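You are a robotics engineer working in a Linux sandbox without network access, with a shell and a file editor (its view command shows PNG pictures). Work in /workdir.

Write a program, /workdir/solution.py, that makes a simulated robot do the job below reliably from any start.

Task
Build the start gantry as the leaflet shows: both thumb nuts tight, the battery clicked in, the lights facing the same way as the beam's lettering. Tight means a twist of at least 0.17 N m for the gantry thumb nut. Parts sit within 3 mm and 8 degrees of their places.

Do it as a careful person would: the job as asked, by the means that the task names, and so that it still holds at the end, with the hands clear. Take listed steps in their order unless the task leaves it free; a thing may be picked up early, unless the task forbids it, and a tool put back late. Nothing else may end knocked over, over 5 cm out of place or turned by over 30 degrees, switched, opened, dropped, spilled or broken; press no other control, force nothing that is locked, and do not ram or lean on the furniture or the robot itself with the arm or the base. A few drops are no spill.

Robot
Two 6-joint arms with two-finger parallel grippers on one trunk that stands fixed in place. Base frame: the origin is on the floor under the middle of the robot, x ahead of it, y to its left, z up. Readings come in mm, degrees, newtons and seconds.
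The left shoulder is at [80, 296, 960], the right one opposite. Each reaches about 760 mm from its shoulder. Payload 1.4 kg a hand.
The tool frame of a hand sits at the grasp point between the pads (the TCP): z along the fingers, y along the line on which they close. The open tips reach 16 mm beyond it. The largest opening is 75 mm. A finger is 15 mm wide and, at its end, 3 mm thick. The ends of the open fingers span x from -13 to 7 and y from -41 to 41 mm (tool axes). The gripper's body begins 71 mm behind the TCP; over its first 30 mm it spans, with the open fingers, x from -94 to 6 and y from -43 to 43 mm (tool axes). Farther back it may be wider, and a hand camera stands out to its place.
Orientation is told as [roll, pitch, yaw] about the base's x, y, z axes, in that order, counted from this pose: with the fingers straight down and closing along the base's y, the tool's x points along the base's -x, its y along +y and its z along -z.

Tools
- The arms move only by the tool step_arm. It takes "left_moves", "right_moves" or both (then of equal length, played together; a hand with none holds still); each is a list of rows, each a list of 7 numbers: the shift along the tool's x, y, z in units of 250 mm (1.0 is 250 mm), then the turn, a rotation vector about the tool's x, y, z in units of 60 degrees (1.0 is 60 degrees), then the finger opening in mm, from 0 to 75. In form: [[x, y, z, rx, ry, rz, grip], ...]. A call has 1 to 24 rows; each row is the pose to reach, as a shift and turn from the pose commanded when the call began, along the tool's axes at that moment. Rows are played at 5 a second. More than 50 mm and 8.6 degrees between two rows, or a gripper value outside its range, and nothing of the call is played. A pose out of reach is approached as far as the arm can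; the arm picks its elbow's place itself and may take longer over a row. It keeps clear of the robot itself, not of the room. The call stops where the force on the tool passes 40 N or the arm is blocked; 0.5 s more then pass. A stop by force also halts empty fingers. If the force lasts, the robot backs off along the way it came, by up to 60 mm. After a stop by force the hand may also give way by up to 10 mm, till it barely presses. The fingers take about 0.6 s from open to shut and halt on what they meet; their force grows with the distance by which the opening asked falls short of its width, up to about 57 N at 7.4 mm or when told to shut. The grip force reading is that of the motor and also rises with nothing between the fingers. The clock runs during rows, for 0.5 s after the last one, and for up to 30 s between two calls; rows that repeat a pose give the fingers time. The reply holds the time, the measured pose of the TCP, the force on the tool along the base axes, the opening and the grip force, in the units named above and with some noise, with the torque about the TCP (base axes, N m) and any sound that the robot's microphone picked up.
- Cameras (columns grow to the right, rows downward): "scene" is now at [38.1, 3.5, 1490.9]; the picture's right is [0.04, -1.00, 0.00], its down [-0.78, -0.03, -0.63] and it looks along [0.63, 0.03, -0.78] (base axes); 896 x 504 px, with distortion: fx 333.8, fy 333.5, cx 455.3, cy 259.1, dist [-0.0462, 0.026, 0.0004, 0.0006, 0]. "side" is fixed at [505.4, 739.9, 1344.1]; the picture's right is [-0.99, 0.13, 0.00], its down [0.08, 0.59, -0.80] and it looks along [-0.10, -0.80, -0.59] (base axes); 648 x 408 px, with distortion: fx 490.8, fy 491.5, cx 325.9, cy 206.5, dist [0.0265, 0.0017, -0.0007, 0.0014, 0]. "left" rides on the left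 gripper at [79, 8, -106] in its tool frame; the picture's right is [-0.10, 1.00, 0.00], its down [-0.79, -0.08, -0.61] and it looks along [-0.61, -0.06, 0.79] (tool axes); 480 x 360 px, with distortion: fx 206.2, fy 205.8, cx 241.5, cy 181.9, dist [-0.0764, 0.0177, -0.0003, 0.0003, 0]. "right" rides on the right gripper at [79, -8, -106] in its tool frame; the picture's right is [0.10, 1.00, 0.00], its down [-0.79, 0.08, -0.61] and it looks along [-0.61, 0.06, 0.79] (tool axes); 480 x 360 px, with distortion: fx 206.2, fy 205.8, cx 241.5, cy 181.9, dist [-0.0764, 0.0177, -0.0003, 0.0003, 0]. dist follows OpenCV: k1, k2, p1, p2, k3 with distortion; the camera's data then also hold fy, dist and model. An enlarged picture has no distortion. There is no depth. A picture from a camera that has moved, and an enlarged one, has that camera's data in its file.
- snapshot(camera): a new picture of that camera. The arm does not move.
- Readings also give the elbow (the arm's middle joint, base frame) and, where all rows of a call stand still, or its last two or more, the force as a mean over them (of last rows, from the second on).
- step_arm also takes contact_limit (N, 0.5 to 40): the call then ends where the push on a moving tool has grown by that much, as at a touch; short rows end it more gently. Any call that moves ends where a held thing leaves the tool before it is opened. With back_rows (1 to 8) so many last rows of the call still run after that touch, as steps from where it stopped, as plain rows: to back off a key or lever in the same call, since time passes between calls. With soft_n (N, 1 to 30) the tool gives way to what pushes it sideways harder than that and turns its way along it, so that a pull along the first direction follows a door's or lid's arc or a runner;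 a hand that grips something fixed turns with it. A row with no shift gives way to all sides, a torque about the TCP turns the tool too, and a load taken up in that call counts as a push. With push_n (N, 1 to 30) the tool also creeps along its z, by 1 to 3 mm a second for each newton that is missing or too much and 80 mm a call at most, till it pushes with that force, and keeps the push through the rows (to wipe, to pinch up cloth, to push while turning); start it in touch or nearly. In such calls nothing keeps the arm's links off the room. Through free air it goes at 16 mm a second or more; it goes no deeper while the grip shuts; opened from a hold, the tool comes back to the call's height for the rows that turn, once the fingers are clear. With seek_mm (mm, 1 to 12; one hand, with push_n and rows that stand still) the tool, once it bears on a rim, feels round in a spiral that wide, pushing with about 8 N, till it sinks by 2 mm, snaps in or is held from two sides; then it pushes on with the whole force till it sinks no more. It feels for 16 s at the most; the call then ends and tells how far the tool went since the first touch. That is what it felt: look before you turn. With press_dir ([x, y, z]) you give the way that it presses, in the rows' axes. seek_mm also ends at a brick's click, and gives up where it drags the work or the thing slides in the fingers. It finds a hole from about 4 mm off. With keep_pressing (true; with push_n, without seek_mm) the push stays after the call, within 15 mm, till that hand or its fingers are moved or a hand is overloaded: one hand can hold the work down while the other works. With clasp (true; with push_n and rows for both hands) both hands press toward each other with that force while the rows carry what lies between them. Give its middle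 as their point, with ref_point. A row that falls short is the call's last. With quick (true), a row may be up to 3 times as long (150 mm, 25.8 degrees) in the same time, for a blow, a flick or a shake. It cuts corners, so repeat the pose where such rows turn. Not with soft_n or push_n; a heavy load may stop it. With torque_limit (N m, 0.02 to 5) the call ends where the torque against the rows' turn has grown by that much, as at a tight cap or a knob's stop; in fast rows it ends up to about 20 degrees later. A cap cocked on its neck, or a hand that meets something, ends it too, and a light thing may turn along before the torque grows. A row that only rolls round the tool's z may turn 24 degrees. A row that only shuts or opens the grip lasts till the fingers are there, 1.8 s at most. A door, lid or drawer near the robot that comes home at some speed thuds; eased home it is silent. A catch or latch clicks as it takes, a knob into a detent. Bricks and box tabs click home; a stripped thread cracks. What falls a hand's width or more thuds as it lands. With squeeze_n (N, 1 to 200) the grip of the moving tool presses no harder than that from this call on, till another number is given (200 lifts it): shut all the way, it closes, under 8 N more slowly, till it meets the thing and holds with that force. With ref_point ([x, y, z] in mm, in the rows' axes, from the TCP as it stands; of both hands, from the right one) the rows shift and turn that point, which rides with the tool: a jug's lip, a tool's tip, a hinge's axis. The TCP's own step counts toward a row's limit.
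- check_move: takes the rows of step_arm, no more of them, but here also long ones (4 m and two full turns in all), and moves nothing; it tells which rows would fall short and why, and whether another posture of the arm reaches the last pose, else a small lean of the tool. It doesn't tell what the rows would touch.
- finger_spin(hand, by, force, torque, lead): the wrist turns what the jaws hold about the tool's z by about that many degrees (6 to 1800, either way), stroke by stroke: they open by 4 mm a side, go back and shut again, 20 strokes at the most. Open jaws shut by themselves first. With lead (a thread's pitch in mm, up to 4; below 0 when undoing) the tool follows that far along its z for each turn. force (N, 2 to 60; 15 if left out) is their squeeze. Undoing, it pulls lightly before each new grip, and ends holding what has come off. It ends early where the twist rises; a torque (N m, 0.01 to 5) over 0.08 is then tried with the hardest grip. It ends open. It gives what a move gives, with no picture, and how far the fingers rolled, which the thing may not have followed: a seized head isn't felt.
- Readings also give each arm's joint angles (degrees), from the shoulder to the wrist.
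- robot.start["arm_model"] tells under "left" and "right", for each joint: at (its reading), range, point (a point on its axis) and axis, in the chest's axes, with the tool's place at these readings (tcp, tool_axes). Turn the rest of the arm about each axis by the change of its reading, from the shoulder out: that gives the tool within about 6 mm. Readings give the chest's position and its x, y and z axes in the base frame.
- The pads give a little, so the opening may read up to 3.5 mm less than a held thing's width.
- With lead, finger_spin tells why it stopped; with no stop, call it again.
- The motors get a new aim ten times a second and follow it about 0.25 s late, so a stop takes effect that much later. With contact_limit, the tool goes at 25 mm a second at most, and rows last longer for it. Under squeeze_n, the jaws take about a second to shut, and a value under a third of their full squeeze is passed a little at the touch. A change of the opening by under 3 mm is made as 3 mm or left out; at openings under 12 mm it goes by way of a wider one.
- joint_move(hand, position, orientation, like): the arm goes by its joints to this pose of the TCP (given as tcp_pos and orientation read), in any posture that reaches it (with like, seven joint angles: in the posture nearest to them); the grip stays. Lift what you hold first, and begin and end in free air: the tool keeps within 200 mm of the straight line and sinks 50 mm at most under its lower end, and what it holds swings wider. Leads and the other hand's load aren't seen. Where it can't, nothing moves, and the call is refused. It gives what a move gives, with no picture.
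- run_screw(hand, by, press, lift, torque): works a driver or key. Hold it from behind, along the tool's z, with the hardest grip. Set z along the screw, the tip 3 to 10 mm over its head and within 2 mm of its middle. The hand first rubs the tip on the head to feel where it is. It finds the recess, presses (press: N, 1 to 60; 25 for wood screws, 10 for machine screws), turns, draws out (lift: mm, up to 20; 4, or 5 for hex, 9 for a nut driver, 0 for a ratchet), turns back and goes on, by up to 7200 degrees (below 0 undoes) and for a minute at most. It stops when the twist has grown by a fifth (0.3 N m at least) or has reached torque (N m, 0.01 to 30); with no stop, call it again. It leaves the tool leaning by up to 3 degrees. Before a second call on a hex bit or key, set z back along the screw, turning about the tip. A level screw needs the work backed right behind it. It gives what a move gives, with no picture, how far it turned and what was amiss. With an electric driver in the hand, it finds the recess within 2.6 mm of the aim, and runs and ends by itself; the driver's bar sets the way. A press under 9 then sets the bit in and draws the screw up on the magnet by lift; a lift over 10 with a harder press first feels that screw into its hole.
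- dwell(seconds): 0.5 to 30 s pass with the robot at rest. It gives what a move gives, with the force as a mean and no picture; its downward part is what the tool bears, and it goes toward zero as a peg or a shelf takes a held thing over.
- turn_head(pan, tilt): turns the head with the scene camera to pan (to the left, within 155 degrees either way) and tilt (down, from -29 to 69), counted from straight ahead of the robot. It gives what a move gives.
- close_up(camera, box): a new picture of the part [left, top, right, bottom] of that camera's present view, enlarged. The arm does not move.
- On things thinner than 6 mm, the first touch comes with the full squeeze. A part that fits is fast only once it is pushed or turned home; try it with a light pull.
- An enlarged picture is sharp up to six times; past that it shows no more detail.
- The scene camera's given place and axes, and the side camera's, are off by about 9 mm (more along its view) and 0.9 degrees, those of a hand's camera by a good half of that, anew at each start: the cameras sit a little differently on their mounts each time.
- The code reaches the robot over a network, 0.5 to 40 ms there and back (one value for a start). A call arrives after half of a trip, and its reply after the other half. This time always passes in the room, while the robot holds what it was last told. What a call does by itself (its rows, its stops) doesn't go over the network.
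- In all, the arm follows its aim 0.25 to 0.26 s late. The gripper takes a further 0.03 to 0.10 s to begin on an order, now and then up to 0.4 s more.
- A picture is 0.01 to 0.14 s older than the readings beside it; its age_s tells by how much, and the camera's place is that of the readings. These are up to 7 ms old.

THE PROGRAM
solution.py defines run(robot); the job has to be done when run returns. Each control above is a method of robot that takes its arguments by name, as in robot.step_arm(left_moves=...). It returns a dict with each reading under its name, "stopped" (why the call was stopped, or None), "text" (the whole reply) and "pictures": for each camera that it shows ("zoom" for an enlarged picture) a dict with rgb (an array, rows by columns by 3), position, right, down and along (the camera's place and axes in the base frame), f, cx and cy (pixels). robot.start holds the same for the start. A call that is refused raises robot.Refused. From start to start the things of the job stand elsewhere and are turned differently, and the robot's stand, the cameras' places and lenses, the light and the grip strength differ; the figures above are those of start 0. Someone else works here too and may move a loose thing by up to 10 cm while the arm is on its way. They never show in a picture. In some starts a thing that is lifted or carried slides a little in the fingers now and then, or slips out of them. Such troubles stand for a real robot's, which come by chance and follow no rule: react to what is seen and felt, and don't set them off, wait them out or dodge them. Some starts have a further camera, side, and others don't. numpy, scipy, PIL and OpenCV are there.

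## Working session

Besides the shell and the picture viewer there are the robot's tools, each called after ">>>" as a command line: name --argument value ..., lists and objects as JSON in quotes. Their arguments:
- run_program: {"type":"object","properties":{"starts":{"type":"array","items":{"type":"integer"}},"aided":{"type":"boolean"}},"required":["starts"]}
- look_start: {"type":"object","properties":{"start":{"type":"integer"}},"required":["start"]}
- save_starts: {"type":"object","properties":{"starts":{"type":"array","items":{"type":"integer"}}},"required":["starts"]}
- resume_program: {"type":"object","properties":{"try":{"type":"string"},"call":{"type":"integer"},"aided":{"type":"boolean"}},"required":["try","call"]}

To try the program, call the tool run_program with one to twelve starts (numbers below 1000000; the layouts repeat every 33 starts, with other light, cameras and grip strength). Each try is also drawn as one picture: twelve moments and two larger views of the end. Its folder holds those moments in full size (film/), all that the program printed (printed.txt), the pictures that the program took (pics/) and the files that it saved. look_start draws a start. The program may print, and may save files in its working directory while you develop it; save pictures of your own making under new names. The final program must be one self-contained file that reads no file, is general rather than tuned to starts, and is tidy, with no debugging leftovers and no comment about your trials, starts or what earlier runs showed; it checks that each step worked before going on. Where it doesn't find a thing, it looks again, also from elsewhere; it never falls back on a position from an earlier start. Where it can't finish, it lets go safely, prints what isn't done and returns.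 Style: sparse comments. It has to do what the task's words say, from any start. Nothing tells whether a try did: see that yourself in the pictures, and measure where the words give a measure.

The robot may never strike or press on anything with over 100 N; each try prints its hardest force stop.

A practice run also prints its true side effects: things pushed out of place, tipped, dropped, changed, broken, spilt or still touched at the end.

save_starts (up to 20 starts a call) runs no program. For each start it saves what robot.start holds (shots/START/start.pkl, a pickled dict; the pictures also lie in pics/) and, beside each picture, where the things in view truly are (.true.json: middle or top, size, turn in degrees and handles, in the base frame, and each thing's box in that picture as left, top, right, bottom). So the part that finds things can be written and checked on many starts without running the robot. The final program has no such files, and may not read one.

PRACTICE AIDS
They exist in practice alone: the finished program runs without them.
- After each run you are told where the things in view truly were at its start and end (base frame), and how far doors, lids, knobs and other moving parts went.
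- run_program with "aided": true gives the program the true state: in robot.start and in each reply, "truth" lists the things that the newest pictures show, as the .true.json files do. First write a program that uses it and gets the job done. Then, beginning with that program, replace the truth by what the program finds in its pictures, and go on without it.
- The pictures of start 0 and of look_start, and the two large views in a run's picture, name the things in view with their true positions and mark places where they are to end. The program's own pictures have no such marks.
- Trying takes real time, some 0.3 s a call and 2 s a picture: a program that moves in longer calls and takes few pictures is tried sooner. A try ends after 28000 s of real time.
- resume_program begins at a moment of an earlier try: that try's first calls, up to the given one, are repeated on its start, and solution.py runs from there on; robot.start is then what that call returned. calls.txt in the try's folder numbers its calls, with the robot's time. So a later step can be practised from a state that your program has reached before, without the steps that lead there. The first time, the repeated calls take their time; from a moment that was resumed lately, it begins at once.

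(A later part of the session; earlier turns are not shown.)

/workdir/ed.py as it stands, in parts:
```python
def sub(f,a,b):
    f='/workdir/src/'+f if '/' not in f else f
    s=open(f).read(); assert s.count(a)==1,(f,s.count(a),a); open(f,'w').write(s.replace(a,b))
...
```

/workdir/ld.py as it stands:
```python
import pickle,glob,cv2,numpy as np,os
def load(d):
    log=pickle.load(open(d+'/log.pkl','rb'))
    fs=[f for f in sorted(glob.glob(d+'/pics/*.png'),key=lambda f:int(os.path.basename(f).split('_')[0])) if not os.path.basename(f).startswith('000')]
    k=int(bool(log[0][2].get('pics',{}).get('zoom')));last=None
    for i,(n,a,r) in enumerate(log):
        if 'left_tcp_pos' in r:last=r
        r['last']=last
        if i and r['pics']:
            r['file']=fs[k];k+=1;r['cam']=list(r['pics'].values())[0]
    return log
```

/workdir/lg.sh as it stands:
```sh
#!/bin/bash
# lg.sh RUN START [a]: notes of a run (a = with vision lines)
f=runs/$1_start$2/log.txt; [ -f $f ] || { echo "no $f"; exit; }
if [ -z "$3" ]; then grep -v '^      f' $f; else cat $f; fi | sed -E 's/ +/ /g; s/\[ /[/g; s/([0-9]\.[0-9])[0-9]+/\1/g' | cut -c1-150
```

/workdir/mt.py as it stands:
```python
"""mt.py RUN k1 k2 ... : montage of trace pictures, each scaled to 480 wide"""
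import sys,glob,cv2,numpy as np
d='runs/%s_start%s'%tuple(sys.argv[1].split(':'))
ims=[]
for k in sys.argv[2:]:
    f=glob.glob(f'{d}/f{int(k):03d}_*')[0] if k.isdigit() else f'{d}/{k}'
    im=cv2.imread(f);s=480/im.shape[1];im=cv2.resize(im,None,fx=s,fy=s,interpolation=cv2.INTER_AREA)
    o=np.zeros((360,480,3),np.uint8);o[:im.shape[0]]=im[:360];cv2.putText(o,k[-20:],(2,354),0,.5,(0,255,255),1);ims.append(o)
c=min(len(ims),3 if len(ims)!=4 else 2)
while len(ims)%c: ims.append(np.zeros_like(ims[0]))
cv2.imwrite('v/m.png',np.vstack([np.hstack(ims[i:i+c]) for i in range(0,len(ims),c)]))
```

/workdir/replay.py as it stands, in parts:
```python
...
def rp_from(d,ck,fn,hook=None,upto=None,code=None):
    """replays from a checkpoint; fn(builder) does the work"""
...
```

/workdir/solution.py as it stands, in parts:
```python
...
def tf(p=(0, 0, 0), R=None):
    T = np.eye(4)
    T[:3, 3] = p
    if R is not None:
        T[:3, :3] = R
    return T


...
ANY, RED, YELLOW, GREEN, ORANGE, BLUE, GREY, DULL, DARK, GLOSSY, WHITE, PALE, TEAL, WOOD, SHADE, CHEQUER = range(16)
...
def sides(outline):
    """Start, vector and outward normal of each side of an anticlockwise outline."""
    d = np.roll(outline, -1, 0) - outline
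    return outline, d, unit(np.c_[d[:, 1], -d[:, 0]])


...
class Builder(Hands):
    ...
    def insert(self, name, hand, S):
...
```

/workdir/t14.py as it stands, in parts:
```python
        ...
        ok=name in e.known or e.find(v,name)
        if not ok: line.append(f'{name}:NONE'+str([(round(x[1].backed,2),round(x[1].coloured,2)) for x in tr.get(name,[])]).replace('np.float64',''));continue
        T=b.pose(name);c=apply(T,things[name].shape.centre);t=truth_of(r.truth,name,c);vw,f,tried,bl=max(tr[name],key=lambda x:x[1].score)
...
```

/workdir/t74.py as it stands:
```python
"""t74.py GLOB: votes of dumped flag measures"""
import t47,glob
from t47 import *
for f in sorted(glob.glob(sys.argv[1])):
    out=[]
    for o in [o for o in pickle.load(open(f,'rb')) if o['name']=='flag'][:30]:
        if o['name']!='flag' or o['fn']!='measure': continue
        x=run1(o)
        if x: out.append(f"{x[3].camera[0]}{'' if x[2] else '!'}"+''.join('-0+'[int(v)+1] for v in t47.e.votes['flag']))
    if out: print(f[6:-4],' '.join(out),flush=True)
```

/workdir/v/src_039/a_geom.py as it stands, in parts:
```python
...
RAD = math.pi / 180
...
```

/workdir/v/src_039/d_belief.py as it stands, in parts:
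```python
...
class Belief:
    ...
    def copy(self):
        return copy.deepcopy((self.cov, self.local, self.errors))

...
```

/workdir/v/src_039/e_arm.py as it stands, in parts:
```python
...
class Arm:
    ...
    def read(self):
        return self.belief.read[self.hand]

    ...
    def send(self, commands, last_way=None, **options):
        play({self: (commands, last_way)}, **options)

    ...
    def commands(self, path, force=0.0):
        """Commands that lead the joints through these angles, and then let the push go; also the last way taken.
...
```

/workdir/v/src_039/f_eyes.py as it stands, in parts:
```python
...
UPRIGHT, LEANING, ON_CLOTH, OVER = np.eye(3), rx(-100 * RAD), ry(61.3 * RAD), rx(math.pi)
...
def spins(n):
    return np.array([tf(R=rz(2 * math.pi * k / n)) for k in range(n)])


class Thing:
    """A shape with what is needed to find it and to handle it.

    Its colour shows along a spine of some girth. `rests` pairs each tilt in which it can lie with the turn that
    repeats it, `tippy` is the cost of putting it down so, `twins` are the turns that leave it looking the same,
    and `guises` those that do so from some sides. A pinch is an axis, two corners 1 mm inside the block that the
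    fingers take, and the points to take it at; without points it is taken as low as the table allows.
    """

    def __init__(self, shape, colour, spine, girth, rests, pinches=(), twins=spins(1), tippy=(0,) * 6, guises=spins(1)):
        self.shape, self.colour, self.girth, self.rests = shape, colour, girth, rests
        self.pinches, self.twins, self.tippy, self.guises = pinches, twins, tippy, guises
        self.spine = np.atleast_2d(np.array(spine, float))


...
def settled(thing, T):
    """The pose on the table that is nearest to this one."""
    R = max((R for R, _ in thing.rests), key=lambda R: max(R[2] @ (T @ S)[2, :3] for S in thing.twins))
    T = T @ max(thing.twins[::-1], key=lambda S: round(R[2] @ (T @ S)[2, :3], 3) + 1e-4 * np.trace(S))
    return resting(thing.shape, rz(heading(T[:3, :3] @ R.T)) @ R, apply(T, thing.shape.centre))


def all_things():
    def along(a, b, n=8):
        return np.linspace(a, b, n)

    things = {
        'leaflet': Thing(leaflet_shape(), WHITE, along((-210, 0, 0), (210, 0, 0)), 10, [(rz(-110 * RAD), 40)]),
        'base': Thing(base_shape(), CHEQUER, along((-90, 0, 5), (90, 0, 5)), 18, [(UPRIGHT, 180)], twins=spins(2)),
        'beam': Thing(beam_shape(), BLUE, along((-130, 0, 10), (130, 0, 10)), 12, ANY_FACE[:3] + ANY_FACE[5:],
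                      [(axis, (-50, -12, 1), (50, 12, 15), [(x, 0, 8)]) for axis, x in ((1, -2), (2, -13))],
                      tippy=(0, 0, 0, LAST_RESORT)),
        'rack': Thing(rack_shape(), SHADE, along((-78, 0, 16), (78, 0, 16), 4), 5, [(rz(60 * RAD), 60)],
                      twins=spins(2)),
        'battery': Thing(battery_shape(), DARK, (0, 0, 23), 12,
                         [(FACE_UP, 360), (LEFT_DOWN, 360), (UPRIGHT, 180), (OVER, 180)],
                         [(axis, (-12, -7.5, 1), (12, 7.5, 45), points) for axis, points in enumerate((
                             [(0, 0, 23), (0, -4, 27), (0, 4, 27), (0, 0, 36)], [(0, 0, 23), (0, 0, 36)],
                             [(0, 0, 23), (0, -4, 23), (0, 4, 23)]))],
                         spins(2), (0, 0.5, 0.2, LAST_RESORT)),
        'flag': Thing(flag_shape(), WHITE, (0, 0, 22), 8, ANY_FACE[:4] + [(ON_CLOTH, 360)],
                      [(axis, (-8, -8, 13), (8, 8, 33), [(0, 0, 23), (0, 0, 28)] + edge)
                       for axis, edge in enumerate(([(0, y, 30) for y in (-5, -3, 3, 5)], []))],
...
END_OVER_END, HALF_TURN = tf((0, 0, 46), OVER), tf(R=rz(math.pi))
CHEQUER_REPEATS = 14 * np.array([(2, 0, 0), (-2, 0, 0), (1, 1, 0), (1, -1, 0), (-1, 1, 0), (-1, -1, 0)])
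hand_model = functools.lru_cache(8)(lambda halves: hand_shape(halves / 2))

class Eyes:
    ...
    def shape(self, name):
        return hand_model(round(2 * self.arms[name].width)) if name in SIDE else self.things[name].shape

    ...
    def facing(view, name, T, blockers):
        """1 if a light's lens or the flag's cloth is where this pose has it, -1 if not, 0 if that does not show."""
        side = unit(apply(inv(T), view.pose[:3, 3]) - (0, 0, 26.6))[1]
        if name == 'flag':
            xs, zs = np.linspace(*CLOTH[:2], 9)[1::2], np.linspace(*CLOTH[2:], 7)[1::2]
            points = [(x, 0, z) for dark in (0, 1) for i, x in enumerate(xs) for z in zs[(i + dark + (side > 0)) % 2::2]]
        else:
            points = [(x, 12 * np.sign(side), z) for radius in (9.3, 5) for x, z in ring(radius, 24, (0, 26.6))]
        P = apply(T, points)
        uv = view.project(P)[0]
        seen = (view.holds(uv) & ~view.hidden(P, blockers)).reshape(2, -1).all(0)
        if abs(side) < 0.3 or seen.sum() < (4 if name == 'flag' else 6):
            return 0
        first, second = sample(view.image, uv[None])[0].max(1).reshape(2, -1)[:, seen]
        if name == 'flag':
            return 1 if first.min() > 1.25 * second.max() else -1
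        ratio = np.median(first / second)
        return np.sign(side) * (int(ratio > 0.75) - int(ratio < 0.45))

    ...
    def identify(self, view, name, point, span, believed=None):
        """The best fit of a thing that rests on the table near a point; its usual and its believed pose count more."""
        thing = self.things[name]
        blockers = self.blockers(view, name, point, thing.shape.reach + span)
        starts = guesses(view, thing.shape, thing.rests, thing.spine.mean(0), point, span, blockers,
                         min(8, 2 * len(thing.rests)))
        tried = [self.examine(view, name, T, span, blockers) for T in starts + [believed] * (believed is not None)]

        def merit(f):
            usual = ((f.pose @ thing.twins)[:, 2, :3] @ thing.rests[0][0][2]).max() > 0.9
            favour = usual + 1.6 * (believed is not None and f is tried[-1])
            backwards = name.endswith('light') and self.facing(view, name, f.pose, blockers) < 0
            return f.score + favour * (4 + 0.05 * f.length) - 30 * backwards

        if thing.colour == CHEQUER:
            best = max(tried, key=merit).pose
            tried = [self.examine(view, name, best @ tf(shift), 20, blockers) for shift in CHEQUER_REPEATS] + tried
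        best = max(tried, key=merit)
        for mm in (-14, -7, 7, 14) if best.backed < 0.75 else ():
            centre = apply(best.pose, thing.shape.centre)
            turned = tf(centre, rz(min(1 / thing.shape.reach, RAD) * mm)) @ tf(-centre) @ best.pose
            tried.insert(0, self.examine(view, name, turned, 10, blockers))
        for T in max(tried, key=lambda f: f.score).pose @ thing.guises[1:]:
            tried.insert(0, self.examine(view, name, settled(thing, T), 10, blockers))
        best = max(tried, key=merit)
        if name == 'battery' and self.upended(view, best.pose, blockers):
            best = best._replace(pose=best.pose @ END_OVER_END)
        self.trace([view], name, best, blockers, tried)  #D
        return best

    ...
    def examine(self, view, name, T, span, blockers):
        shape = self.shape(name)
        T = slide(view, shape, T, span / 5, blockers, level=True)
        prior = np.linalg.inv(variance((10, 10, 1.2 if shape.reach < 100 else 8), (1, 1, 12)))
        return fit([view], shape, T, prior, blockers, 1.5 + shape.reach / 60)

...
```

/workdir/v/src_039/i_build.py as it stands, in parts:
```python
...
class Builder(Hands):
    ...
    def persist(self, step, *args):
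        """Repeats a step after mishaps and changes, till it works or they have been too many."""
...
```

View /workdir/v/m.png

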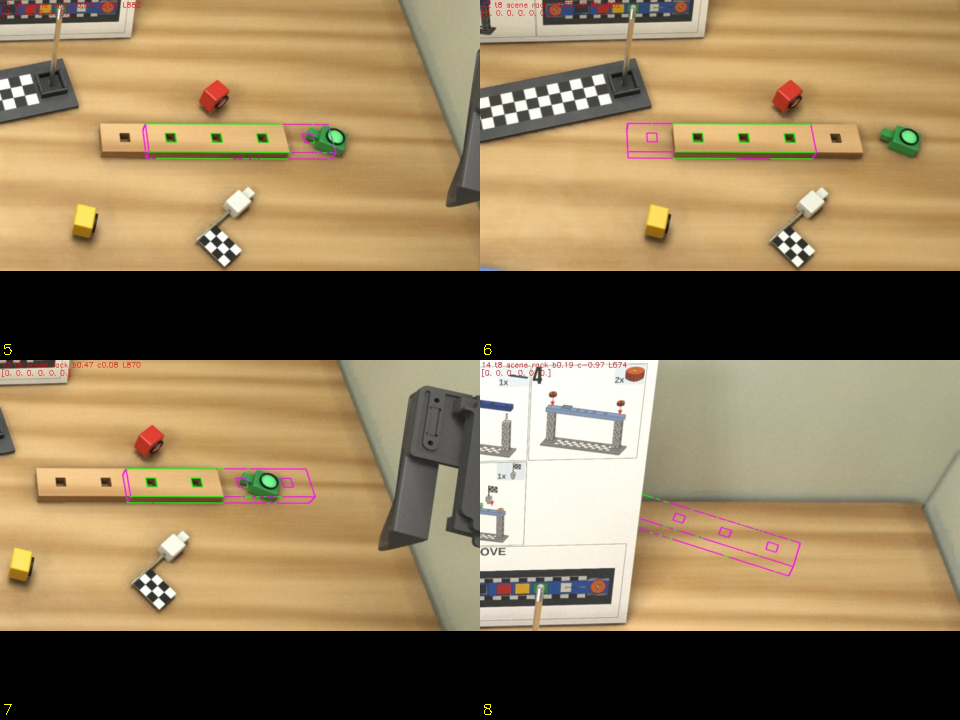

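```bash
cd /workdir && export OMP_NUM_THREADS=1 && cat t69.py; python3 t61.py 040_start229 '' 0 get_ready | tail -1; cat > p1.py <<'EOF'
from ed import *
F='f_eyes.py'
sub(F,'''        if thing.colour == CHEQUER:
            best = max(tried, key=merit).pose
            tried = [self.examine(view, name, best @ tf(shift), 20, blockers) for shift in CHEQUER_REPEATS] + tried
''','')
sub(F,'''CHEQUER_REPEATS = 14 * np.array([(2, 0, 0), (-2, 0, 0), (1, 1, 0), (1, -1, 0), (-1, 1, 0), (-1, -1, 0)])
''','')
sub(F,'''            tried.insert(0, self.examine(view, name, settled(thing, T), 10, blockers))
''','''            tried.insert(0, self.examine(view, name, settled(thing, T), max(10, thing.shape.reach / 8), blockers))
''')
sub(F,'''        return np.linspace(a, b, n)

''','''        return np.linspace(a, b, n)

    def repeats(*shifts):
        return np.array([tf()] + [tf((sign * x, sign * y, 0)) for x, y in shifts for sign in (1, -1)])

''')
sub(F,'''18, [(UPRIGHT, 180)], twins=spins(2)),''','''18, [(UPRIGHT, 180)], twins=spins(2),
                      guises=repeats((28, 0), (14, 14), (14, -14))),''')
sub(F,'''                      twins=spins(2)),
        'battery\'''','''                      twins=spins(2), guises=repeats((52, 0), (104, 0))),
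        'battery\'''')
sub(F,'''    repeats it, `tippy` is the cost of putting it down so, `twins` are the turns that leave it looking the same,
    and `guises` those that do so from some sides. A pinch is an axis, two corners 1 mm inside the block that the
    fingers take, and the points to take it at; without points it is taken as low as the table allows.''','''    repeats it, `tippy` is the cost of putting it down so, `twins` are the turns that leave it looking the same,
    and `guises` the moves that nearly do. A pinch is an axis, two corners 1 mm inside the block that the fingers
    take, and the points to take it at; without points it is taken as low as the table allows.''')
sub(F,'''for dark in (0, 1) for i, x in enumerate(xs) for z in zs[(i + dark + (side > 0)) % 2::2]]''','''for dark in (0, 1) for i, x in enumerate(xs, side > 0) for z in zs[(i + dark) % 2::2]]''')
EOF
python3 p1.py; sed -i 's/enumerate(xs, side > 0)/enumerate(xs, int(side > 0))/' src/f_eyes.py; python3 build.py final; awk 'length>120' solution.py; python3 build.py exp/e11.py; python3 t47.py 040_start229_0:8
```

```text
from t47 import *
import glob
from multiprocessing import Pool
def one(f):
    rows=[]
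    for o in pickle.load(open(f,'rb')):
        if o['fn']!='identify': continue
        t=time.time();x=run1(o)
        fit_,off,r,v,bl=x
        rows.append((f[6:-6],o['k0'],o['name'],v.camera[:5],fit_.backed,fit_.coloured,fit_.length,fit_.pose,time.time()-t))
    return rows
rows=sum(Pool(2).map(one,sorted(glob.glob('v/set_03*_0.pkl'))),[])
pickle.dump(rows,open(sys.argv[1],'wb'))
for n in ('leaflet','base','beam','rack','battery','flag','light','tower','nut'):
    X=[r for r in rows if n in r[2]]
    print(n,f'{np.mean([r[8] for r in X]):.2f}s',' '.join(f'{r[4]:.2f}' for r in X))
040_start229 29
3015 lines
            points = [(x, 0, z) for dark in (0, 1) for i, x in enumerate(xs, int(side > 0)) for z in zs[(i + dark) % 2::2]]
3126 lines
040_start229_0
f002 scene b0.89 c0.86 L566 [0. 0. 0. 0. 0. 0.] id
f003 scene b0.86 c0.79 L2608 [0. 0. 0. 0. 0. 0.] id
f004 scene b0.72 c0.79 L1219 [0. 0. 0. 0. 0. 0.] id
f005 scene b0.85 c0.86 L892 [0. 0. 0. 0. 0. 0.] id
f006 scene b0.86 c0.85 L892 [0. 0. 0. 0. 0. 0.] id
f007 scene b0.87 c0.87 L892 [0. 0. 0. 0. 0. 0.] id
f008 scene b0.24 c-0.91 L289 [0. 0. 0. 0. 0. 0.] id
f009 scene b0.72 c0.53 L279 [0. 0. 0. 0. 0. 0.] id
```

```bash
cd /workdir && export OMP_NUM_THREADS=1 && cat > p1.py <<'EOF'
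from ed import *
sub('f_eyes.py','''            points = [(x, 0, z) for dark in (0, 1) for i, x in enumerate(xs, int(side > 0)) for z in zs[(i + dark) % 2::2]]
''','''            shades = (1, 0) if side > 0 else (0, 1)
            points = [(x, 0, z) for shade in shades for i, x in enumerate(xs) for z in zs[(i + shade) % 2::2]]
''')
EOF
python3 p1.py; python3 build.py final; awk 'length>120' solution.py; python3 build.py exp/e11.py; timeout 560 python3 t69.py v/id_new.pkl; python3 t74.py 'v/set_038_start196*'
```

```text
3016 lines
3127 lines
leaflet 0.17s 0.89 0.89 0.89 0.90 0.89 0.89 0.90 0.89 0.89 0.89 0.89 0.90 0.89 0.90 0.89 0.89 0.90
base 1.30s 0.87 0.88 0.88 0.86 0.15 0.87 0.87 0.86 0.89 0.18 0.87 0.87 0.87 0.88 0.14 0.86 0.86 0.88 0.88 0.86
beam 2.42s 0.76 0.78 0.84 0.67 0.59 0.41 0.28 0.79 0.79 0.68 0.65 0.41 0.28 0.85 0.85 0.72 0.78 0.79 0.83 0.68 0.46 0.40 0.33 0.80 0.85 0.72
rack 0.38s 0.83 0.81 0.85 0.87 0.83 0.82 0.86 0.85 0.85 0.87 0.84 0.82 0.86 0.87 0.87 0.88 0.87
battery 0.63s 0.82 0.81 0.78 0.84 0.77 0.81 0.83 0.76 0.84 0.85 0.82 0.82 0.55 0.75 0.84 0.78 0.82 0.73
flag 1.32s 0.81 0.85 0.85 0.84 0.85 0.85 0.85 0.86 0.86 0.38 0.78 0.52 0.31 0.81 0.85 0.85 0.85 0.86 0.85 0.84
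light 0.70s 0.75 0.86 0.70 0.82 0.69 0.72 0.79 0.15 0.83 0.71 0.80 0.65 0.81 0.79 0.77 0.81 0.69 0.14 0.73 0.73 0.82 0.64 0.70 0.70 0.71 0.82 0.85 0.77 0.78 0.85 0.74 0.77 0.85 0.68 0.81 0.69 0.18 0.69 0.76 0.22 0.09 0.84 0.73 0.86 0.69 0.84 0.81 0.79 0.67 0.68 0.10 0.78 0.74 0.78 0.71
tower 0.47s 0.55 0.56 0.80 0.83 0.80 0.60 0.60 0.42 0.80 0.54 0.14 0.79 0.78 0.83 0.74 0.76 0.77 0.76 0.79 0.44 0.60 0.42 0.80 0.55 0.79 0.12 0.72 0.76 0.80 0.82 0.81 0.82 0.78 0.76 0.77 0.82 0.78 0.49 0.60 0.78 0.61 0.47 0.20 0.75 0.81 0.73 0.75 0.80 0.78 0.83 0.76 0.81 0.83
nut 0.34s 0.80 0.78 0.81 0.81 0.79 0.80 0.83 0.78 0.79 0.80 0.81 0.82 0.83 0.76 0.81 0.82 0.82 0.77 0.80 0.80 0.79 0.78 0.80 0.82 0.79 0.78 0.84 0.77 0.81 0.80 0.79 0.81 0.79 0.78
038_start196_flag1156 r0-0+ r000+ r0000 r0000 r0000 r0000 l0000 r0000 l0000 r0000 l0000 r0000 l0000 r0000 l0000 r0000 l!-000
038_start196_flag1231 s!-0-0 r!-0-0 r!-0-0 r!-0-0
```

```bash
cd /workdir && ./lg.sh 040 200 | grep -B36 -A14 "did not go in" | grep -v "wiggled\|felt"; for d in runs/038_* runs/040_*; do echo -n "$(basename $d) "; grep "carry sag" $d/log.txt | tail -1 | sed -E "s/np.float64//g; s/weight.*//; s/.*sag//; s/([0-9]\.[0-9])[0-9]+/\1/g"| tr '\n' ' '; grep -A4 "carry sag" $d/log.txt | tail -4 | grep " base b" | head -2 | sed -E 's/.* base //; s/ +/ /g' | tr '\n' ' '; echo; done
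```

```text
 240 [178] base off site [2. -0.5 0.0 -0.1 0.4 0.1]
 240 [179] == tower 1: left cost 1.4 tilt 30 stop None
 256 [191] width 23.7 of 24 force 50.1
 262 [197] witness merit 0.9 of 5 from [-63.2 -220.5 71.8]
 279 [226] aligned 3 [-0.8 0.4 155.2 0.3 -0.4 0.6 ] way [0.1 -0.1] sd [0.1 0.1 0.1 0.0 0.0 0.1]
 281 [227] sunk [-0. 0.7 143.9 1.9 -1.6 0.6]
 281 [231] seen [-0.1 0.7 143.8 1.8 -1.6 0.6]
 284 [236] lowered [-0.5 0.4 93.1 -0.4 -0.0 -0.4]
 288 [241] lowered [0.5 0.5 11.1 0.1 -0.2 0.0]
 289 [246] lowered [0.3 0.2 0.8 -0.2 0.0 0.0]
 291 [251] pressed [0.4 0.2 0.7 -0.2 -0.0 0.0]
 296 [259] seated ['left camera', 'right camera'] [0.4 0.2 0.7 -0.2 -0.2 -0.1] [0.]
 296 [260] == tower 2: left cost 1.5 tilt 45 stop None
 317 [277] width 23.7 of 24 force 49.9
 326 [284] witness merit 0.9 of 27 from [-127.1 -148.1 135.4]
 371 [328] aligned 3 [15.2 7.9 143.4 1.7 -3.2 0.8] way [0.1 -0.1] sd [0.6 0.5 0.4 0.1 0.1 0.1]
 372 [329] sunk [17.8 9.1 131.7 2.6 -4.5 0.8]
 377 [334] seen [33.7 15.8 112.0 4.2 -8.2 1.2]
 421 [377] aligned 3 [15.1 5.9 141.2 1.6 -3.6 1.0] way [0.1 -0.1] sd [0.4 0.4 0.3 0.1 0.1 0.1]
 422 [378] sunk [17.3 7.0 131.6 2.3 -4.7 1.0]
 427 [383] seen [33.2 14.1 111.7 4.2 -8.4 1.5]
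 471 [426] aligned 3 [15. 6.0 143.3 1.5 -3.5 0.9] way [0.1 -0.1] sd [0.4 0.3 0.3 0.1 0.1 0.1]
 472 [427] sunk [16.8 7.1 133.1 2.3 -4.6 0.9]
 477 [432] seen [34.5 15.3 109.7 4.5 -8.8 1.3]
 521 [475] aligned 3 [15.1 4.6 143.5 1.3 -3.3 1.0] way [0.1 -0.1] sd [0.4 0.3 0.3 0.1 0.1 0.1]
 522 [476] sunk [17.3 5.2 131.3 2.3 -4.6 1.1]
 527 [481] seen [32.9 12.9 111.2 4.4 -8.4 1.4]
 570 [524] aligned 3 [15.1 5.1 143.2 1.3 -3.3 1.2] way [0.1 -0.1] sd [0.3 0.3 0.2 0.1 0.0 0.1]
 572 [525] sunk [16.9 5.6 133.2 2.1 -4.4 1.3]
 576 [530] seen [34.5 14.6 110.5 4.3 -8.6 1.6]
 581 [533] TROUBLE the tower 2 did not go in
 590 [542] witness merit 0.9 of 28 from [-126.5 -148.7 133.8]
 598 [556] aligned 1 [-0.6 1.3 155.3 -0.5 0.3 -0.6] way [0.0 -0.0] sd [0.3 0.3 0.2 0.1 0.0 0.1]
 600 [557] sunk [0.3 1. 146.8 -0.1 -0.3 -0.6 ]
 600 [561] seen [-0.0 1.1 147.1 -0.2 -0.3 -0.6]
 603 [566] lowered [-0.3 0.1 92.2 -0.1 0.1 -0.0]
 607 [571] lowered [-0.5 -0.2 13.6 -0.0 0.2 0.1 ]
 609 [576] lowered [-0.2 0.3 0.9 0.2 -0.0 0.1]
 611 [581] pressed [-0.1 0.2 0.7 0.1 -0.1 0.1]
 616 [589] seated ['left camera', 'right camera'] [0.0 0.3 0.8 0.1 0.2 0.3] [0.]
 616 [590] == beam: right cost 2.9 tilt 15 stop None
 630 [598] TROUBLE the beam is no longer there
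 636 [605] == beam: right cost 4.1 tilt 15 stop None
 651 [617] width 25.5 of 26 force 50.4
038_start165  {'left': (-8.6), 'right': (-11.8)}  b0.82 c0.78 L1540 [ 2.1 -0.6 0.1 -0.2 0.4 -0.5] b0.85 c0.85 L2302 [ 0.5 0.5 1.4 0.3 -0.1 0.4] 
038_start168  {'left': (-9.0), 'right': (-8.0)}  b0.87 c0.82 L2307 [ 1.1 -0.5 2.1 -0.1 0.2 0.2] b0.87 c0.83 L2228 [-0.3 1.3 0.6 0.1 -0.1 0.2] 
038_start169  {'left': (-6.3), 'right': (-6.2)}  b0.87 c0.81 L2398 [ 0.9 -0.6 1. -0.1 0.5 -0.2] b0.85 c0.83 L2481 [ 1. 0.8 1. 0.2 -0.1 0.2] 
038_start170  {'left': (-4.9), 'right': (-5.2)}  b0.83 c0.81 L2407 [ 1.1 -0.7 -0.7 -0.1 0.2 -0. ] b0.87 c0.84 L1835 [-2.6 2.1 -1.7 0.1 0.6 0.3] 
038_start171  {'left': (-7.5), 'right': (-13.5)}  b0.87 c0.79 L2439 [-0.5 0.6 0.9 0. 0.7 -0.6] b0.81 c0.81 L2432 [-0.2 2.5 2.3 0.5 -0.1 0.4] 
038_start176  {'left': (-7.9), 'right': (-7.3)}  b0.87 c0.82 L2404 [ 2.2 -0.7 0.1 -0.2 -0.1 -0.2] b0.85 c0.83 L2491 [-0.5 1.2 1.2 0.2 0.2 0.4] 
038_start177  {'left': (-4.1), 'right': (-4.5)}  b0.87 c0.80 L2396 [ 1.3 -0.4 -0.1 -0.2 0.3 -0.1] b0.86 c0.83 L2478 [-0.9 0.7 -0.1 0.1 0. 0.3] 
038_start180  {'left': (-6.0), 'right': (-6.3)}  b0.84 c0.79 L2331 [-0.2 -1.4 -0.3 -0.3 0.2 -0.2] b0.84 c0.83 L2495 [-0.6 0.5 -0.7 0.2 0.3 0.3] 
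038_start183 
038_start186  {'left': (-12.3), 'right': (-13.7)}  b0.85 c0.83 L2263 [ 0.1 -1.3 1.5 -0.1 0.2 -0. ] b0.89 c0.84 L1579 [0.1 2.4 1.2 0.1 0.1 0.1] 
038_start189  {'left': (-5.9), 'right': (-7.6)}  b0.84 c0.80 L2416 [ 2.5 0.9 -0.7 -0.1 0.4 -0.2] b0.87 c0.85 L2453 [-0.2 0.7 3.4 0.2 0.1 0.4] 
038_start196  {'left': (-4.6), 'right': (-5.0)}  b0.84 c0.80 L2419 [ 1.7 1. -1.9 0. 0.1 -0.2] b0.81 c0.81 L2487 [ 0.4 0.1 -0.2 0.1 0.2 0.2] 
040_start199  {'left': (-8.7), 'right': (-8.4)}  b0.84 c0.80 L2033 [-0.5 -0.2 0.1 0.1 0.2 0. ] b0.81 c0.80 L2293 [ 1.1 1.1 1.7 0. -0.1 -0. ] 
040_start200  {'left': (-3.8), 'right': (-4.5)}  b0.82 c0.76 L2418 [-2.4 0.1 -3.1 -0.1 1.6 -0.1] b0.83 c0.82 L2498 [-1.3 1. 1.1 0.3 -0.4 0.4] 
040_start204  {'left': (-9.2), 'right': (-7.3)}  b0.86 c0.78 L2391 [-0.1 -0.7 -0.2 -0.1 0.6 -0.2] b0.83 c0.82 L2487 [-0.5 1. 1.4 0.5 0.1 0.4] 
040_start205  {'left': (-10.8), 'right': (-10.2)}  b0.82 c0.76 L2401 [-1.1 1. -0.9 0.3 0.4 -0.1] b0.80 c0.80 L2491 [ 0.5 0.4 -0.9 -0. 0. -0. ] 
040_start206  {'left': (-4.7), 'right': (-4.7)}  b0.86 c0.80 L2399 [ 0.1 -0.4 -0.3 -0.1 0.5 -0.2] b0.85 c0.83 L2489 [-0.3 0.8 -0.7 0.2 0.2 0.2] 
040_start207  {'left': (-5.0), 'right': (-5.0)}  b0.83 c0.76 L2404 [ 0.3 -0.6 -0.5 -0.1 0.4 0.2] b0.85 c0.82 L2496 [-0.9 1.5 0.8 0.1 0.1 0.1] 
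040_start208  {'left': (-4.3), 'right': (-5.7)}  b0.87 c0.81 L2411 [-0.7 2.4 -1.9 0.2 0.2 -0.2] b0.85 c0.84 L2492 [ 0.5 -0.1 0.9 0.3 0.5 0.3] 
040_start211  {'left': (-4.3), 'right': (-5.0)}  b0.87 c0.78 L2410 [ 0.6 -0.3 -0.2 0.2 0.4 0.3] b0.79 c0.78 L2473 [-0.3 1.6 0.4 0.2 0.1 -0. ] 
040_start212  {'left': (-5.7), 'right': (-6.2)}  b0.86 c0.81 L2343 [1.2 0.6 1.1 0.1 0.2 0.1] b0.86 c0.85 L2455 [-0.3 1.3 1.6 0.2 -0. 0.4] 
040_start214  {'left': (-7.0), 'right': (-6.8)}  b0.82 c0.76 L2400 [-0.5 -0.8 0.6 -0.2 0.3 -0.7] b0.86 c0.83 L2499 [-2. -0.1 -1.1 -0.1 0.1 0.3] 
040_start215  {'left': (-5.7), 'right': (-5.4)}  b0.85 c0.79 L2391 [ 0.8 0.7 -0.7 0.2 0.4 0.1] b0.83 c0.81 L2484 [-1.3 0.4 -0.2 0.1 -0. 0.1] 
040_start229  {'left': (-13.6), 'right': (-19.5)}  b0.82 c0.80 L2254 [-5.2 -5.5 8.1 -3.2 -0.4 2.2] b0.81 c0.79 L2472 [ 0.7 0.7 7.2 -3. -0.7 0.3] 
```

```bash
cd /workdir && cat src/e_arm.py; ./lg.sh 040 200 a | awk '$2=="[277]"{f=1} $2=="[334]"{f=0} f' | cut -c1-120
```

```text
# ---------------------------------------------------------------- moving the arms

# By joint, backward and forward: how far it trails its command, and the least one-row pulse that moves it.
TRAIL = np.array([[0.35, 1.3, 1.25, 0.95, 0.9, 0.9], [0.35, 1.3, 0.8, 0.9, 0.9, 0.9]]) * RAD
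PULSE = np.array([[1.2, 2.05, 1.9, 1.0, 1.25, 1.15], [1.2, 1.55, 1.5, 1.0, 1.25, 1.15]]) * RAD
PULSE_GAIN = np.array([0.2, 0.57, 0.63, 0.29, 0.36, 0.33])
PULSE_NOISE = np.array([0.12, 0.06, 0.07, 0.04, 0.04, 0.04]) * RAD
STIFFNESS = np.array([80, 80, 80, 10, 10, 10.0])
JOINTS = np.arange(6)
CHOICES = np.array(list(itertools.product((0, 1), repeat=6))[1:32], bool)  # the first joint is too jerky to pulse


class Trouble(Exception):
    """A step went wrong."""


class Changed(Trouble):
    """Things are not as they were planned for."""


class Stopped(Trouble):
    """The robot ended a move early."""


def play(orders, **options):
    """Plays commanded joint angles, one a row, on one arm or on both; each comes with the way in which it ends."""
    poses = {arm: [arm.aim] for arm in orders}
    for row in zip(*(fk(arm.hand, np.array(commands)) for arm, (commands, _) in orders.items())):
        gaps = [gap(T, poses[arm][-1]) for arm, T in zip(orders, row)]
        n = max(math.ceil(max(np.linalg.norm(d[:3]) / 48, np.linalg.norm(d[3:]) / (8.3 * RAD), 1)) for d in gaps)
        for arm, d in zip(orders, gaps):
            poses[arm] += [nudged(poses[arm][-1], d * (k + 1) / n) for k in range(n)]
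    count = len(poses[arm])
    for first in range(1, count, 24):
        for arm in orders:
            steps = inv(arm.aim) @ np.array(poses[arm][first:first + 24])
            options[arm.hand + '_moves'] = np.array([[*(T[:3, 3] / 250), *(rotvec(T) / (60 * RAD)), arm.grip]
                                                     for T in steps]).tolist()
        try:
            reply = arm.robot.step_arm(**options)
        except arm.robot.Refused as refusal:
            raise Trouble(f'a move was refused: {refusal}') from None
        stopped = reply['stopped'] or ('out of reach' in reply['text'] and 'a move fell short')
        for arm, (_, way) in orders.items():
            arm.aim = poses[arm][first:first + 24][-1]
            arm.take(reply, way if first + 24 >= count and not stopped else None)
        if stopped:
            for arm in orders:
                arm.aim = read_pose(reply, arm.hand)
                arm.regain()
            raise Stopped(stopped)


class Arm:
    """Moves one arm in its true joint angles, allowing for friction."""

    def __init__(self, robot, belief, hand):
        self.robot, self.belief, self.hand = robot, belief, hand
        self.aim = read_pose(robot.start, hand)
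        self.grip = min(75.0, robot.start[hand + '_width'])
        self.trail, self.pulse, self.clicked = TRAIL.copy(), PULSE.copy(), False
        self.take(robot.start)

    def take(self, reply, last_way=None):
        self.reply, self.width = reply, reply[self.hand + '_width']
        self.clicked |= any(sound in str(reply.get('heard')) for sound in ('snap', 'click'))
        self.belief.moved(self.hand, read_joints(reply, self.hand), last_way)

    @property
    def q(self):
        return self.belief.joints(self.hand)

    @property
    def read(self):
        return self.belief.read[self.hand]

    @property
    def pose(self):
        return self.belief.pose(self.hand)

    def solve(self, T):
        return ik(self.hand, inv(self.belief.local['robot']) @ T)

    def send(self, commands, last_way=None, **options):
        play({self: (commands, last_way)}, **options)

    def regain(self):
        """Sets the commanded pose to the measured one: rows are relative, so their sum drifts from it."""
        position, orientation, like = (list(self.reply[self.hand + key])
                                       for key in ('_tcp_pos', '_orientation', '_joint angles'))
        try:
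            reply = self.robot.joint_move(hand=self.hand, position=position, orientation=orientation, like=like)
        except self.robot.Refused:
            return
        self.aim = read_pose(self.reply, self.hand)
        self.take(reply)

    def fingers(self, width, **options):
        rows = 2 + round(abs(width - self.width) / 30)
        self.grip = float(width)
        self.send([self.read] * rows, **options)

    def commands(self, path, force=0.0):
        """Commands that lead the joints through these angles, and then let the push go; also the last way taken.

        On the way the tool bears up, or below 0 down, with that force."""
        commands, here, way = [], self.q, np.zeros(6)
        for q in path:
            way = np.where(way * (q - here) > 0, way + q - here, q - here)
            sense = np.clip(way / (0.25 * RAD), -1, 1)
            wanted = q - self.belief.misreading(self.hand, q, sense)
            if force:
                wanted += jacobian(self.hand, q)[2] * force / 1000 / STIFFNESS
            commands.append(wanted + sense * self.trail[(sense > 0).astype(int), JOINTS])
            here = q
        return commands + commands[-1:] * 2 + [wanted], way

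    def follow(self, corners, speed=45.0, **options):
        """Goes through these joint angles at about `speed` mm a row."""
        path = [self.q]
        for q in corners:
            d = gap(fk(self.hand, q), fk(self.hand, path[-1]))
            far = max(np.linalg.norm(d[:3]), 6 * np.linalg.norm(d[3:]) / RAD, 5 * abs(q - path[-1]).max() / RAD, 1)
            path += list(np.linspace(path[-1], q, math.ceil(far / speed) + 1)[1:])
        commands, way = self.commands(path[1:])
        self.send(commands, way, **options)
        late = np.clip((commands[-1] - self.read) * np.sign(way), -0.5 * RAD, 0.5 * RAD)
        self.trail[(way > 0).astype(int), JOINTS] += 0.15 * late * (abs(way) > 3 * RAD)
        self.trail = np.clip(self.trail, 0.4 * TRAIL, 1.8 * TRAIL)

    def path(self, poses):
        path = self.solve(np.array(poses))
        if room(path).min() < -3:
            raise Trouble(f"a pose is out of the {self.hand} arm's reach")
        return path

    def line(self, *poses, speed=15.0, **options):
        """Takes the tool straight from pose to pose."""
        steps = [self.pose]
        for T in poses:
            start, d = steps[-1], gap(T, steps[-1])
            n = math.ceil(max(np.linalg.norm(d[:3]), 3 * np.linalg.norm(d[3:]) / RAD, 1) / speed)
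            steps += [nudged(start, d * (k + 1) / n) for k in range(n)]
        self.follow(self.path(steps[1:]), **options)

    def settle(self, T, point=(0, 0, 0), across=0.8, up=1.2, tilt=1.5, yaw=1.5, tries=6, way=EZ):
        """Edges up to a pose by short pulses, which move the joints by less than they would slip.

        The tolerances hold at a point of the tool, and `up` along that way. Returns whether it was there already."""
        scale = np.diag(1 / np.array([across, across, up, tilt * RAD, tilt * RAD, yaw * RAD]))
        scale[:2, 2] = -way[:2] / way[2] / across
        for k in range(tries):
            miss = scale @ np.r_[apply(T, point) - apply(self.pose, point), gap(T, self.pose)[3:]]
            if abs(miss).max() < 1:
                return k == 0
            J = scale @ jacobian(self.hand, self.q, apply(self.pose, point))
            effect, plans = np.linalg.norm(J, axis=0), []
            for used in CHOICES:
                step = np.zeros(6)
                A = J[:, used]
                step[used] = np.linalg.solve(A.T @ A + np.diag((0.2 * effect[used]) ** 2), A.T @ miss)
                noise = effect * (PULSE_NOISE + 0.2 * abs(step)) * used
                plans.append((((J @ step - miss) ** 2).sum() + (noise ** 2).sum(), step))
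            step = min(plans, key=lambda plan: plan[0])[1]
            if abs(step).max() > 1.2 * RAD:
                self.line(T)
            else:
                self.tap(step)
        return False

    def tap(self, step):
        start, forward = self.read, (step > 0).astype(int)
        while True:
            push = np.sign(step) * (self.pulse[forward, JOINTS] + abs(step) / PULSE_GAIN)
            d = gap(fk(self.hand, start + push), self.aim)
            if abs(step).max() < 0.05 * RAD or (np.linalg.norm(d[:3]) < 46 and np.linalg.norm(d[3:]) < 8 * RAD):
                break
            step = step * 0.85
        self.send([start + push, start + step])
        short = np.clip((abs(step) - (self.read - start) * np.sign(step)) / PULSE_GAIN, -0.6 * RAD, 0.6 * RAD)
        self.pulse[forward, JOINTS] += 0.45 * short * (step != 0)
        self.pulse = np.clip(self.pulse, 0.5 * PULSE, 2 * PULSE)

    def arc(self, point):
        """The way along which the shoulder alone moves a point of the tool, for each millimetre of height."""
        way = jacobian(self.hand, self.q, apply(self.pose, point))[:3, 1]
        return way / way[2]

    def sink(self, depth, point=(0, 0, 0)):
        """Lowers a point of the tool softly, by the shoulder alone. Returns how far it sank."""
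        before = apply(self.pose, point)
        step = np.zeros(6)
        step[1] = -depth / jacobian(self.hand, self.q, before)[2, 1]
        lead = np.sign(step) * self.trail[int(depth > 0)]
        self.send([self.read + lead + step * k for k in (0.3, 0.65, 1, 1)])
        return before[2] - apply(self.pose, point)[2]

    def strain(self, force, point=(0, 0, 0), torque=(0, 0, 0)):
        """How far the commands must lead the joints for a point of the tool to push so, in N and N m."""
        J = jacobian(self.hand, self.q, apply(self.pose, point))
        return J.T @ np.r_[np.asarray(force) / 1000, torque] / STIFFNESS

    def press(self, force, point=(0, 0, 0)):
        start, lead = self.read, self.strain(-force * EZ, point)
        self.send([start + lead * k for k in (0.3, 0.6, 1, 1)])

    def twist(self, torque, force):
        """Turns the tool clockwise with that torque beyond the wrist's friction. Returns the degrees that it gave."""
        start, before = self.read, self.pose
        angle = torque / STIFFNESS[5] + self.trail[1, 5]
        lead = self.solve(nudged(before, np.r_[0, 0, 0, 0, 0, -angle])) - self.q + self.strain(-force * EZ)
        self.send([start + lead] * 3)
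        return -gap(self.pose, before)[5] / RAD

    def relax(self):
        self.send([self.read] * 2)

    def wiggle(self, point, radius, force):
        """Rubs a point of the tool round a widening circle, with a light push down."""
        J = jacobian(self.hand, self.q, apply(self.pose, point))[:2, 3:5]
        start, push = self.read, self.strain(-force * EZ, point)
        push[1] = max(push[1], self.pulse[1, 1] + 0.3 * RAD)
        rows = []
        for a in np.linspace(0, 6 * math.pi, 19):
            step = np.zeros(6)
            reach = self.trail[1, 3:5] + radius * (0.4 + 0.1 * a / math.pi) / np.maximum(np.linalg.norm(J, axis=0), 120)
            step[3:] = np.r_[reach * (math.cos(a), math.sin(a)), 2 * RAD * math.sin(1.5 * a)]
            rows.append(start + push + step)
        self.send(rows + [start + push] * 2)
 317 [277] width 23.7 of 24 force 49.9
 f116 279 t319 left tower 2 b0.6 c0.5 L540 [0.2 -0.5 -0.5 -0.5 0.5 -0.1]
 f117 283 t326 left tower 2 b0.7 c0.7 L542 [-0.2 0.1 -0.2 0.3 0.2 -0.2]
 f118 284 t326 left base b0.5 c0.0 L169 [2. 0.9 -0.2 0.1 -0.1 0.2]
 326 [284] witness merit 0.9 of 27 from [-127.1 -148.1 135.4]
 f119 287 t330 right base b0.8 c0.8 L2206 [-0.9 -4.7 -5.1 -0.4 0.2 0.7]
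 f120 290 t332 left base b0.6 c0.0 L132 [0.5 0.2 -0. 0. 0. 0. ]
 f121 290 t332 left tower 2 b0.7 c0.7 L542 [-0.1 -0. -0.1 0.3 0.1 -0.2]
 f122 292 t332 right base b0.8 c0.8 L2234 [-0.6 -1.1 -3.7 -0.6 0.4 -0.1]
 f123 292 t332 right tower 2 b0.7 c0.4 L763 [-0.5 -3.7 -2.8 -0.4 -0.2 0. ]
 f124 300 t342 left base b0.7 c0.0 L135 [0.5 0.1 -0. -0. 0.1 0.1]
 f125 300 t342 left tower 2 b0.7 c0.7 L540 [-0.1 0.4 0.1 0.2 0.1 -0. ]
 f126 302 t342 right base b0.8 c0.8 L2256 [0.1 -0.1 -0.8 -0.2 0.3 -0. ]
 f127 302 t342 right tower 2 b0.7 c0.5 L741 [-0.4 -1.3 0.4 -0.1 -0.2 -0.1]
 f128 310 t352 left base b0.6 c0.0 L132 [-0.2 -0. -0. 0. 0.1 -0. ]
 f129 310 t352 left tower 2 b0.7 c0.7 L542 [-0. 0.3 0. 0.2 0. -0. ]
 f130 312 t352 right base b0.8 c0.8 L2267 [0.4 0.4 -0.7 0.1 -0. 0. ]
 f131 312 t352 right tower 2 b0.7 c0.5 L741 [-0.1 -0.6 0.4 0. -0.2 -0. ]
 f132 320 t361 left base b0.7 c0.0 L133 [0. 0.1 -0.1 -0. 0.1 0. ]
 f133 320 t361 left tower 2 b0.7 c0.7 L540 [0. 0.3 0. 0.2 0. -0. ]
 f134 322 t361 right base b0.8 c0.8 L2265 [0.4 0.4 -0.6 0.1 -0.1 0. ]
 f135 322 t361 right tower 2 b0.7 c0.5 L738 [-0.4 -0.9 0.3 -0. -0.1 -0. ]
 371 [328] aligned 3 [15.2 7.9 143.4 1.7 -3.2 0.8] way [0.1 -0.1] sd [0.6 0.5 0.4 0.1 0.1 0.1]
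 372 [329] sunk [17.8 9.1 131.7 2.6 -4.5 0.8]
 377 [330] wiggled [33.6 15.4 111.6 4.3 -8.4 1.3]
 f136 332 t377 left base b0.8 c0.9 L438 [0.6 -0.7 -0.3 0. 0.1 -0.2]
 f137 332 t377 left tower 2 b0.7 c0.8 L542 [0.1 0.3 0.1 0.1 -0.1 -0. ]
 f138 334 t377 right base b0.8 c0.8 L2387 [0.3 0.6 -0.5 0.1 -0.1 -0.1]
 f139 334 t377 right tower 2 b0.7 c0.6 L743 [-0.7 -1.5 1.2 -0.2 -0.1 -0.1]
```

```bash
cd /workdir && export OMP_NUM_THREADS=1 && cat > t76.py <<'EOF'
import replay,sys,numpy as np
def hook(g):
    g['checkpoint']=lambda *a:None;g['Eyes'].trace=lambda *a:None
    A=g['Arm'];send=A.send;RAD=g['RAD'];gap=g['gap'];fk=g['fk']
    def s(self,commands,*a,**k):
        r0=self.read.copy();send(self,commands,*a,**k);n=len(self.robot.log)+self.robot.before
        if int(sys.argv[4])<=n<=int(sys.argv[5]):
            print(n,self.hand[0],len(commands),'cmd',(commands[-1]/RAD).round(1),'read-cmd',((self.read-commands[-1])/RAD).round(1),'moved',((self.read-r0)/RAD).round(1),'F',self.reply[self.hand+'_contact_force'],'el',self.reply[self.hand+'_joint angles'][2])
    A.send=s
replay.rp_from('runs/'+sys.argv[1],int(sys.argv[2]),lambda j:j.persist(j.step,sys.argv[3]),hook,upto=int(sys.argv[5]))
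EOF
ls runs/040_start200 | grep ck | head -5; python3 t76.py 040_start200 $(ls runs/040_start200 | grep tower2.pkl | cut -c3-6 | sed 's/^0*//') 'tower 2' 262 300; python3 mt.py 040:200 118 121 123 127
```

```text
ck0000_get_ready.pkl
ck0056_make_room.pkl
ck0177_steptower1.pkl
ck0258_steptower2.pkl
ck0588_stepbeam.pkl
263 l 14 cmd [-3.2 32.1  4.9 12.1  1.8  0.8] read-cmd [ 0.2  0.7 -0.   0.2  0.3 -0.4] moved [ 31.8  32.8 -35.6 -16.7 -11.5  28. ] F [-0.1, -0.8, -0.4] el 0.0
267 l 9 cmd [-2.7 46.  -5.9  8.8  1.3  1.4] read-cmd [-0.1 -0.5 -0.3  0.4 -0.2  0.4] moved [  0.2  12.7 -11.1  -3.2  -1.1   1.4] F [-1.2, -0.6, 0.9] el 0.0
269 l 2 cmd [-2.9 46.2 -6.2  8.9  1.4  1.5] read-cmd [-0.1 -0.7  0.  -0.2  0.1 -0.2] moved [-0.1  0.   0.  -0.5  0.4 -0.4] F [-2.8, -0.2, 0.2] el 0.0
270 l 2 cmd [-3.  46.2 -6.2  8.9  1.6  1.3] read-cmd [-0.  -0.2  0.  -0.1 -0.   0. ] moved [-0.   0.4  0.   0.1  0.2  0. ] F [-2.5, 1.2, 0.1] el 0.0
271 l 5 cmd [ -2.6  51.5 -12.2   9.8   1.1   1.5] read-cmd [-0.2 -0.2 -0.1  0.2 -0.2 -0.1] moved [ 0.2  5.3 -6.1  1.2 -0.6  0.1] F [-0.7, 0.5, 0.7] el 0.0
273 l 2 cmd [ -2.7  51.7 -12.3  10.    1.9   1.7] read-cmd [-0.1 -0.3 -0.1  0.   0.2 -0. ] moved [-0.1  0.  -0.1  0.   1.1  0.3] F [-1.9, 0.3, -0.6] el 0.0
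274 l 2 cmd [ -2.8  51.7 -12.4  10.    2.1   1.6] read-cmd [-0.1 -0.4  0.  -0.   0.1 -0.1] moved [-0.1  0.   0.  -0.   0.1 -0.3] F [-2.5, -0.6, -0.9] el 0.0
275 l 2 cmd [ -2.9  51.7 -12.4  10.    2.1   1.3] read-cmd [-0.1 -0.4  0.  -0.1 -0.   0. ] moved [-0.1 -0.   0.  -0.1 -0.  -0.1] F [-0.3, 1.0, -0.2] el 0.0
276 l 2 cmd [ -3.   51.7 -12.3  10.    2.1   1.4] read-cmd [-0.   0.1  0.   0.   0.  -0.1] moved [-0.   0.4  0.   0.   0.   0. ] F [2.0, 0.5, -0.6] el 0.0
277 l 4 cmd [ -3.   51.8 -12.3  10.    2.1   1.3] read-cmd [ 0.  0. -0. -0. -0.  0.] moved [ 0.  0. -0. -0. -0.  0.] F [0.0, -0.2, -0.3] el 0.0
278 l 6 cmd [ -2.9  49.1 -14.2  14.6   2.1   1.4] read-cmd [-0.   1.   0.1 -0.1  0.  -0.1] moved [ 0.1 -1.8 -1.7  4.5 -0.  -0. ] F [-0.2, 0.1, -1.6] el 0.0
281 l 25 cmd [-47.   25.6 -12.2  44.1 -31.4  37.9] read-cmd [0.2 0.6 1.8 1.2 0.8 0.1] moved [-43.9 -23.7   3.6  30.9 -32.7  36.6] F [-2.6, 4.1, -3.1] el 0.0
285 r 11 cmd [-6.2  0.2 32.3 53.7 50.6  4. ] read-cmd [-0.1  0.2 -0.1  0.5 -0.7 -0. ] moved [ 14.8  27.8   1.8 -15.5  49.3   4.4] F [0.4, -0.4, 0.3] el 0.0
288 l 6 cmd [-47.4  26.1  -9.7  40.3 -30.9  36.6] read-cmd [ 0.5  0.2 -0.2  4.4  0.6 -0.2] moved [-0.1 -0.1  0.4 -0.8  0.2 -1.6] F [0.7, 3.5, 1.2] el 0.0
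293 l 4 cmd [-47.   25.7  -8.4  39.5 -31.2  37.1] read-cmd [ 0.2  0.5 -0.1  3.7  0.9 -0.2] moved [ 0.  -0.1  1.5 -1.4  0.   0.5] F [2.4, 0.3, 2.3] el 0.0
294 l 5 cmd [-47.   25.7  -8.4  39.5 -31.2  37. ] read-cmd [ 0.2  0.5 -0.1  3.7  0.9 -0.1] moved [ 0.  0. -0. -0.  0.  0.] F [2.2, -1.0, 2.4] el 0.0
295 l 5 cmd [-47.   25.7  -8.4  39.5 -31.2  37. ] read-cmd [ 0.2  0.4  0.2  3.5  0.9 -0.1] moved [-0.  -0.1  0.2 -0.3  0.  -0. ] F [1.4, 1.1, 0.4] el 0.0
296 l 5 cmd [-47.   25.7  -8.4  39.5 -31.2  37. ] read-cmd [ 0.2  0.4  0.1  3.4  0.9 -0.1] moved [-0.  0. -0. -0. -0. -0.] F [-0.8, 3.3, 0.6] el 0.0
297 l 5 cmd [-47.   25.7  -8.4  39.5 -31.2  37. ] read-cmd [ 0.2  0.4  0.1  3.4  0.9 -0.1] moved [-0. -0.  0.  0. -0. -0.] F [-0.7, 2.1, 0.4] el 0.0
298 l 5 cmd [-47.   25.7  -8.4  39.5 -31.2  37. ] read-cmd [ 0.2  0.4  0.1  3.5  0.9 -0.1] moved [ 0. -0.  0.  0.  0.  0.] F [0.6, 1.3, 1.1] el 0.0
replay ended at 301 close_up
```

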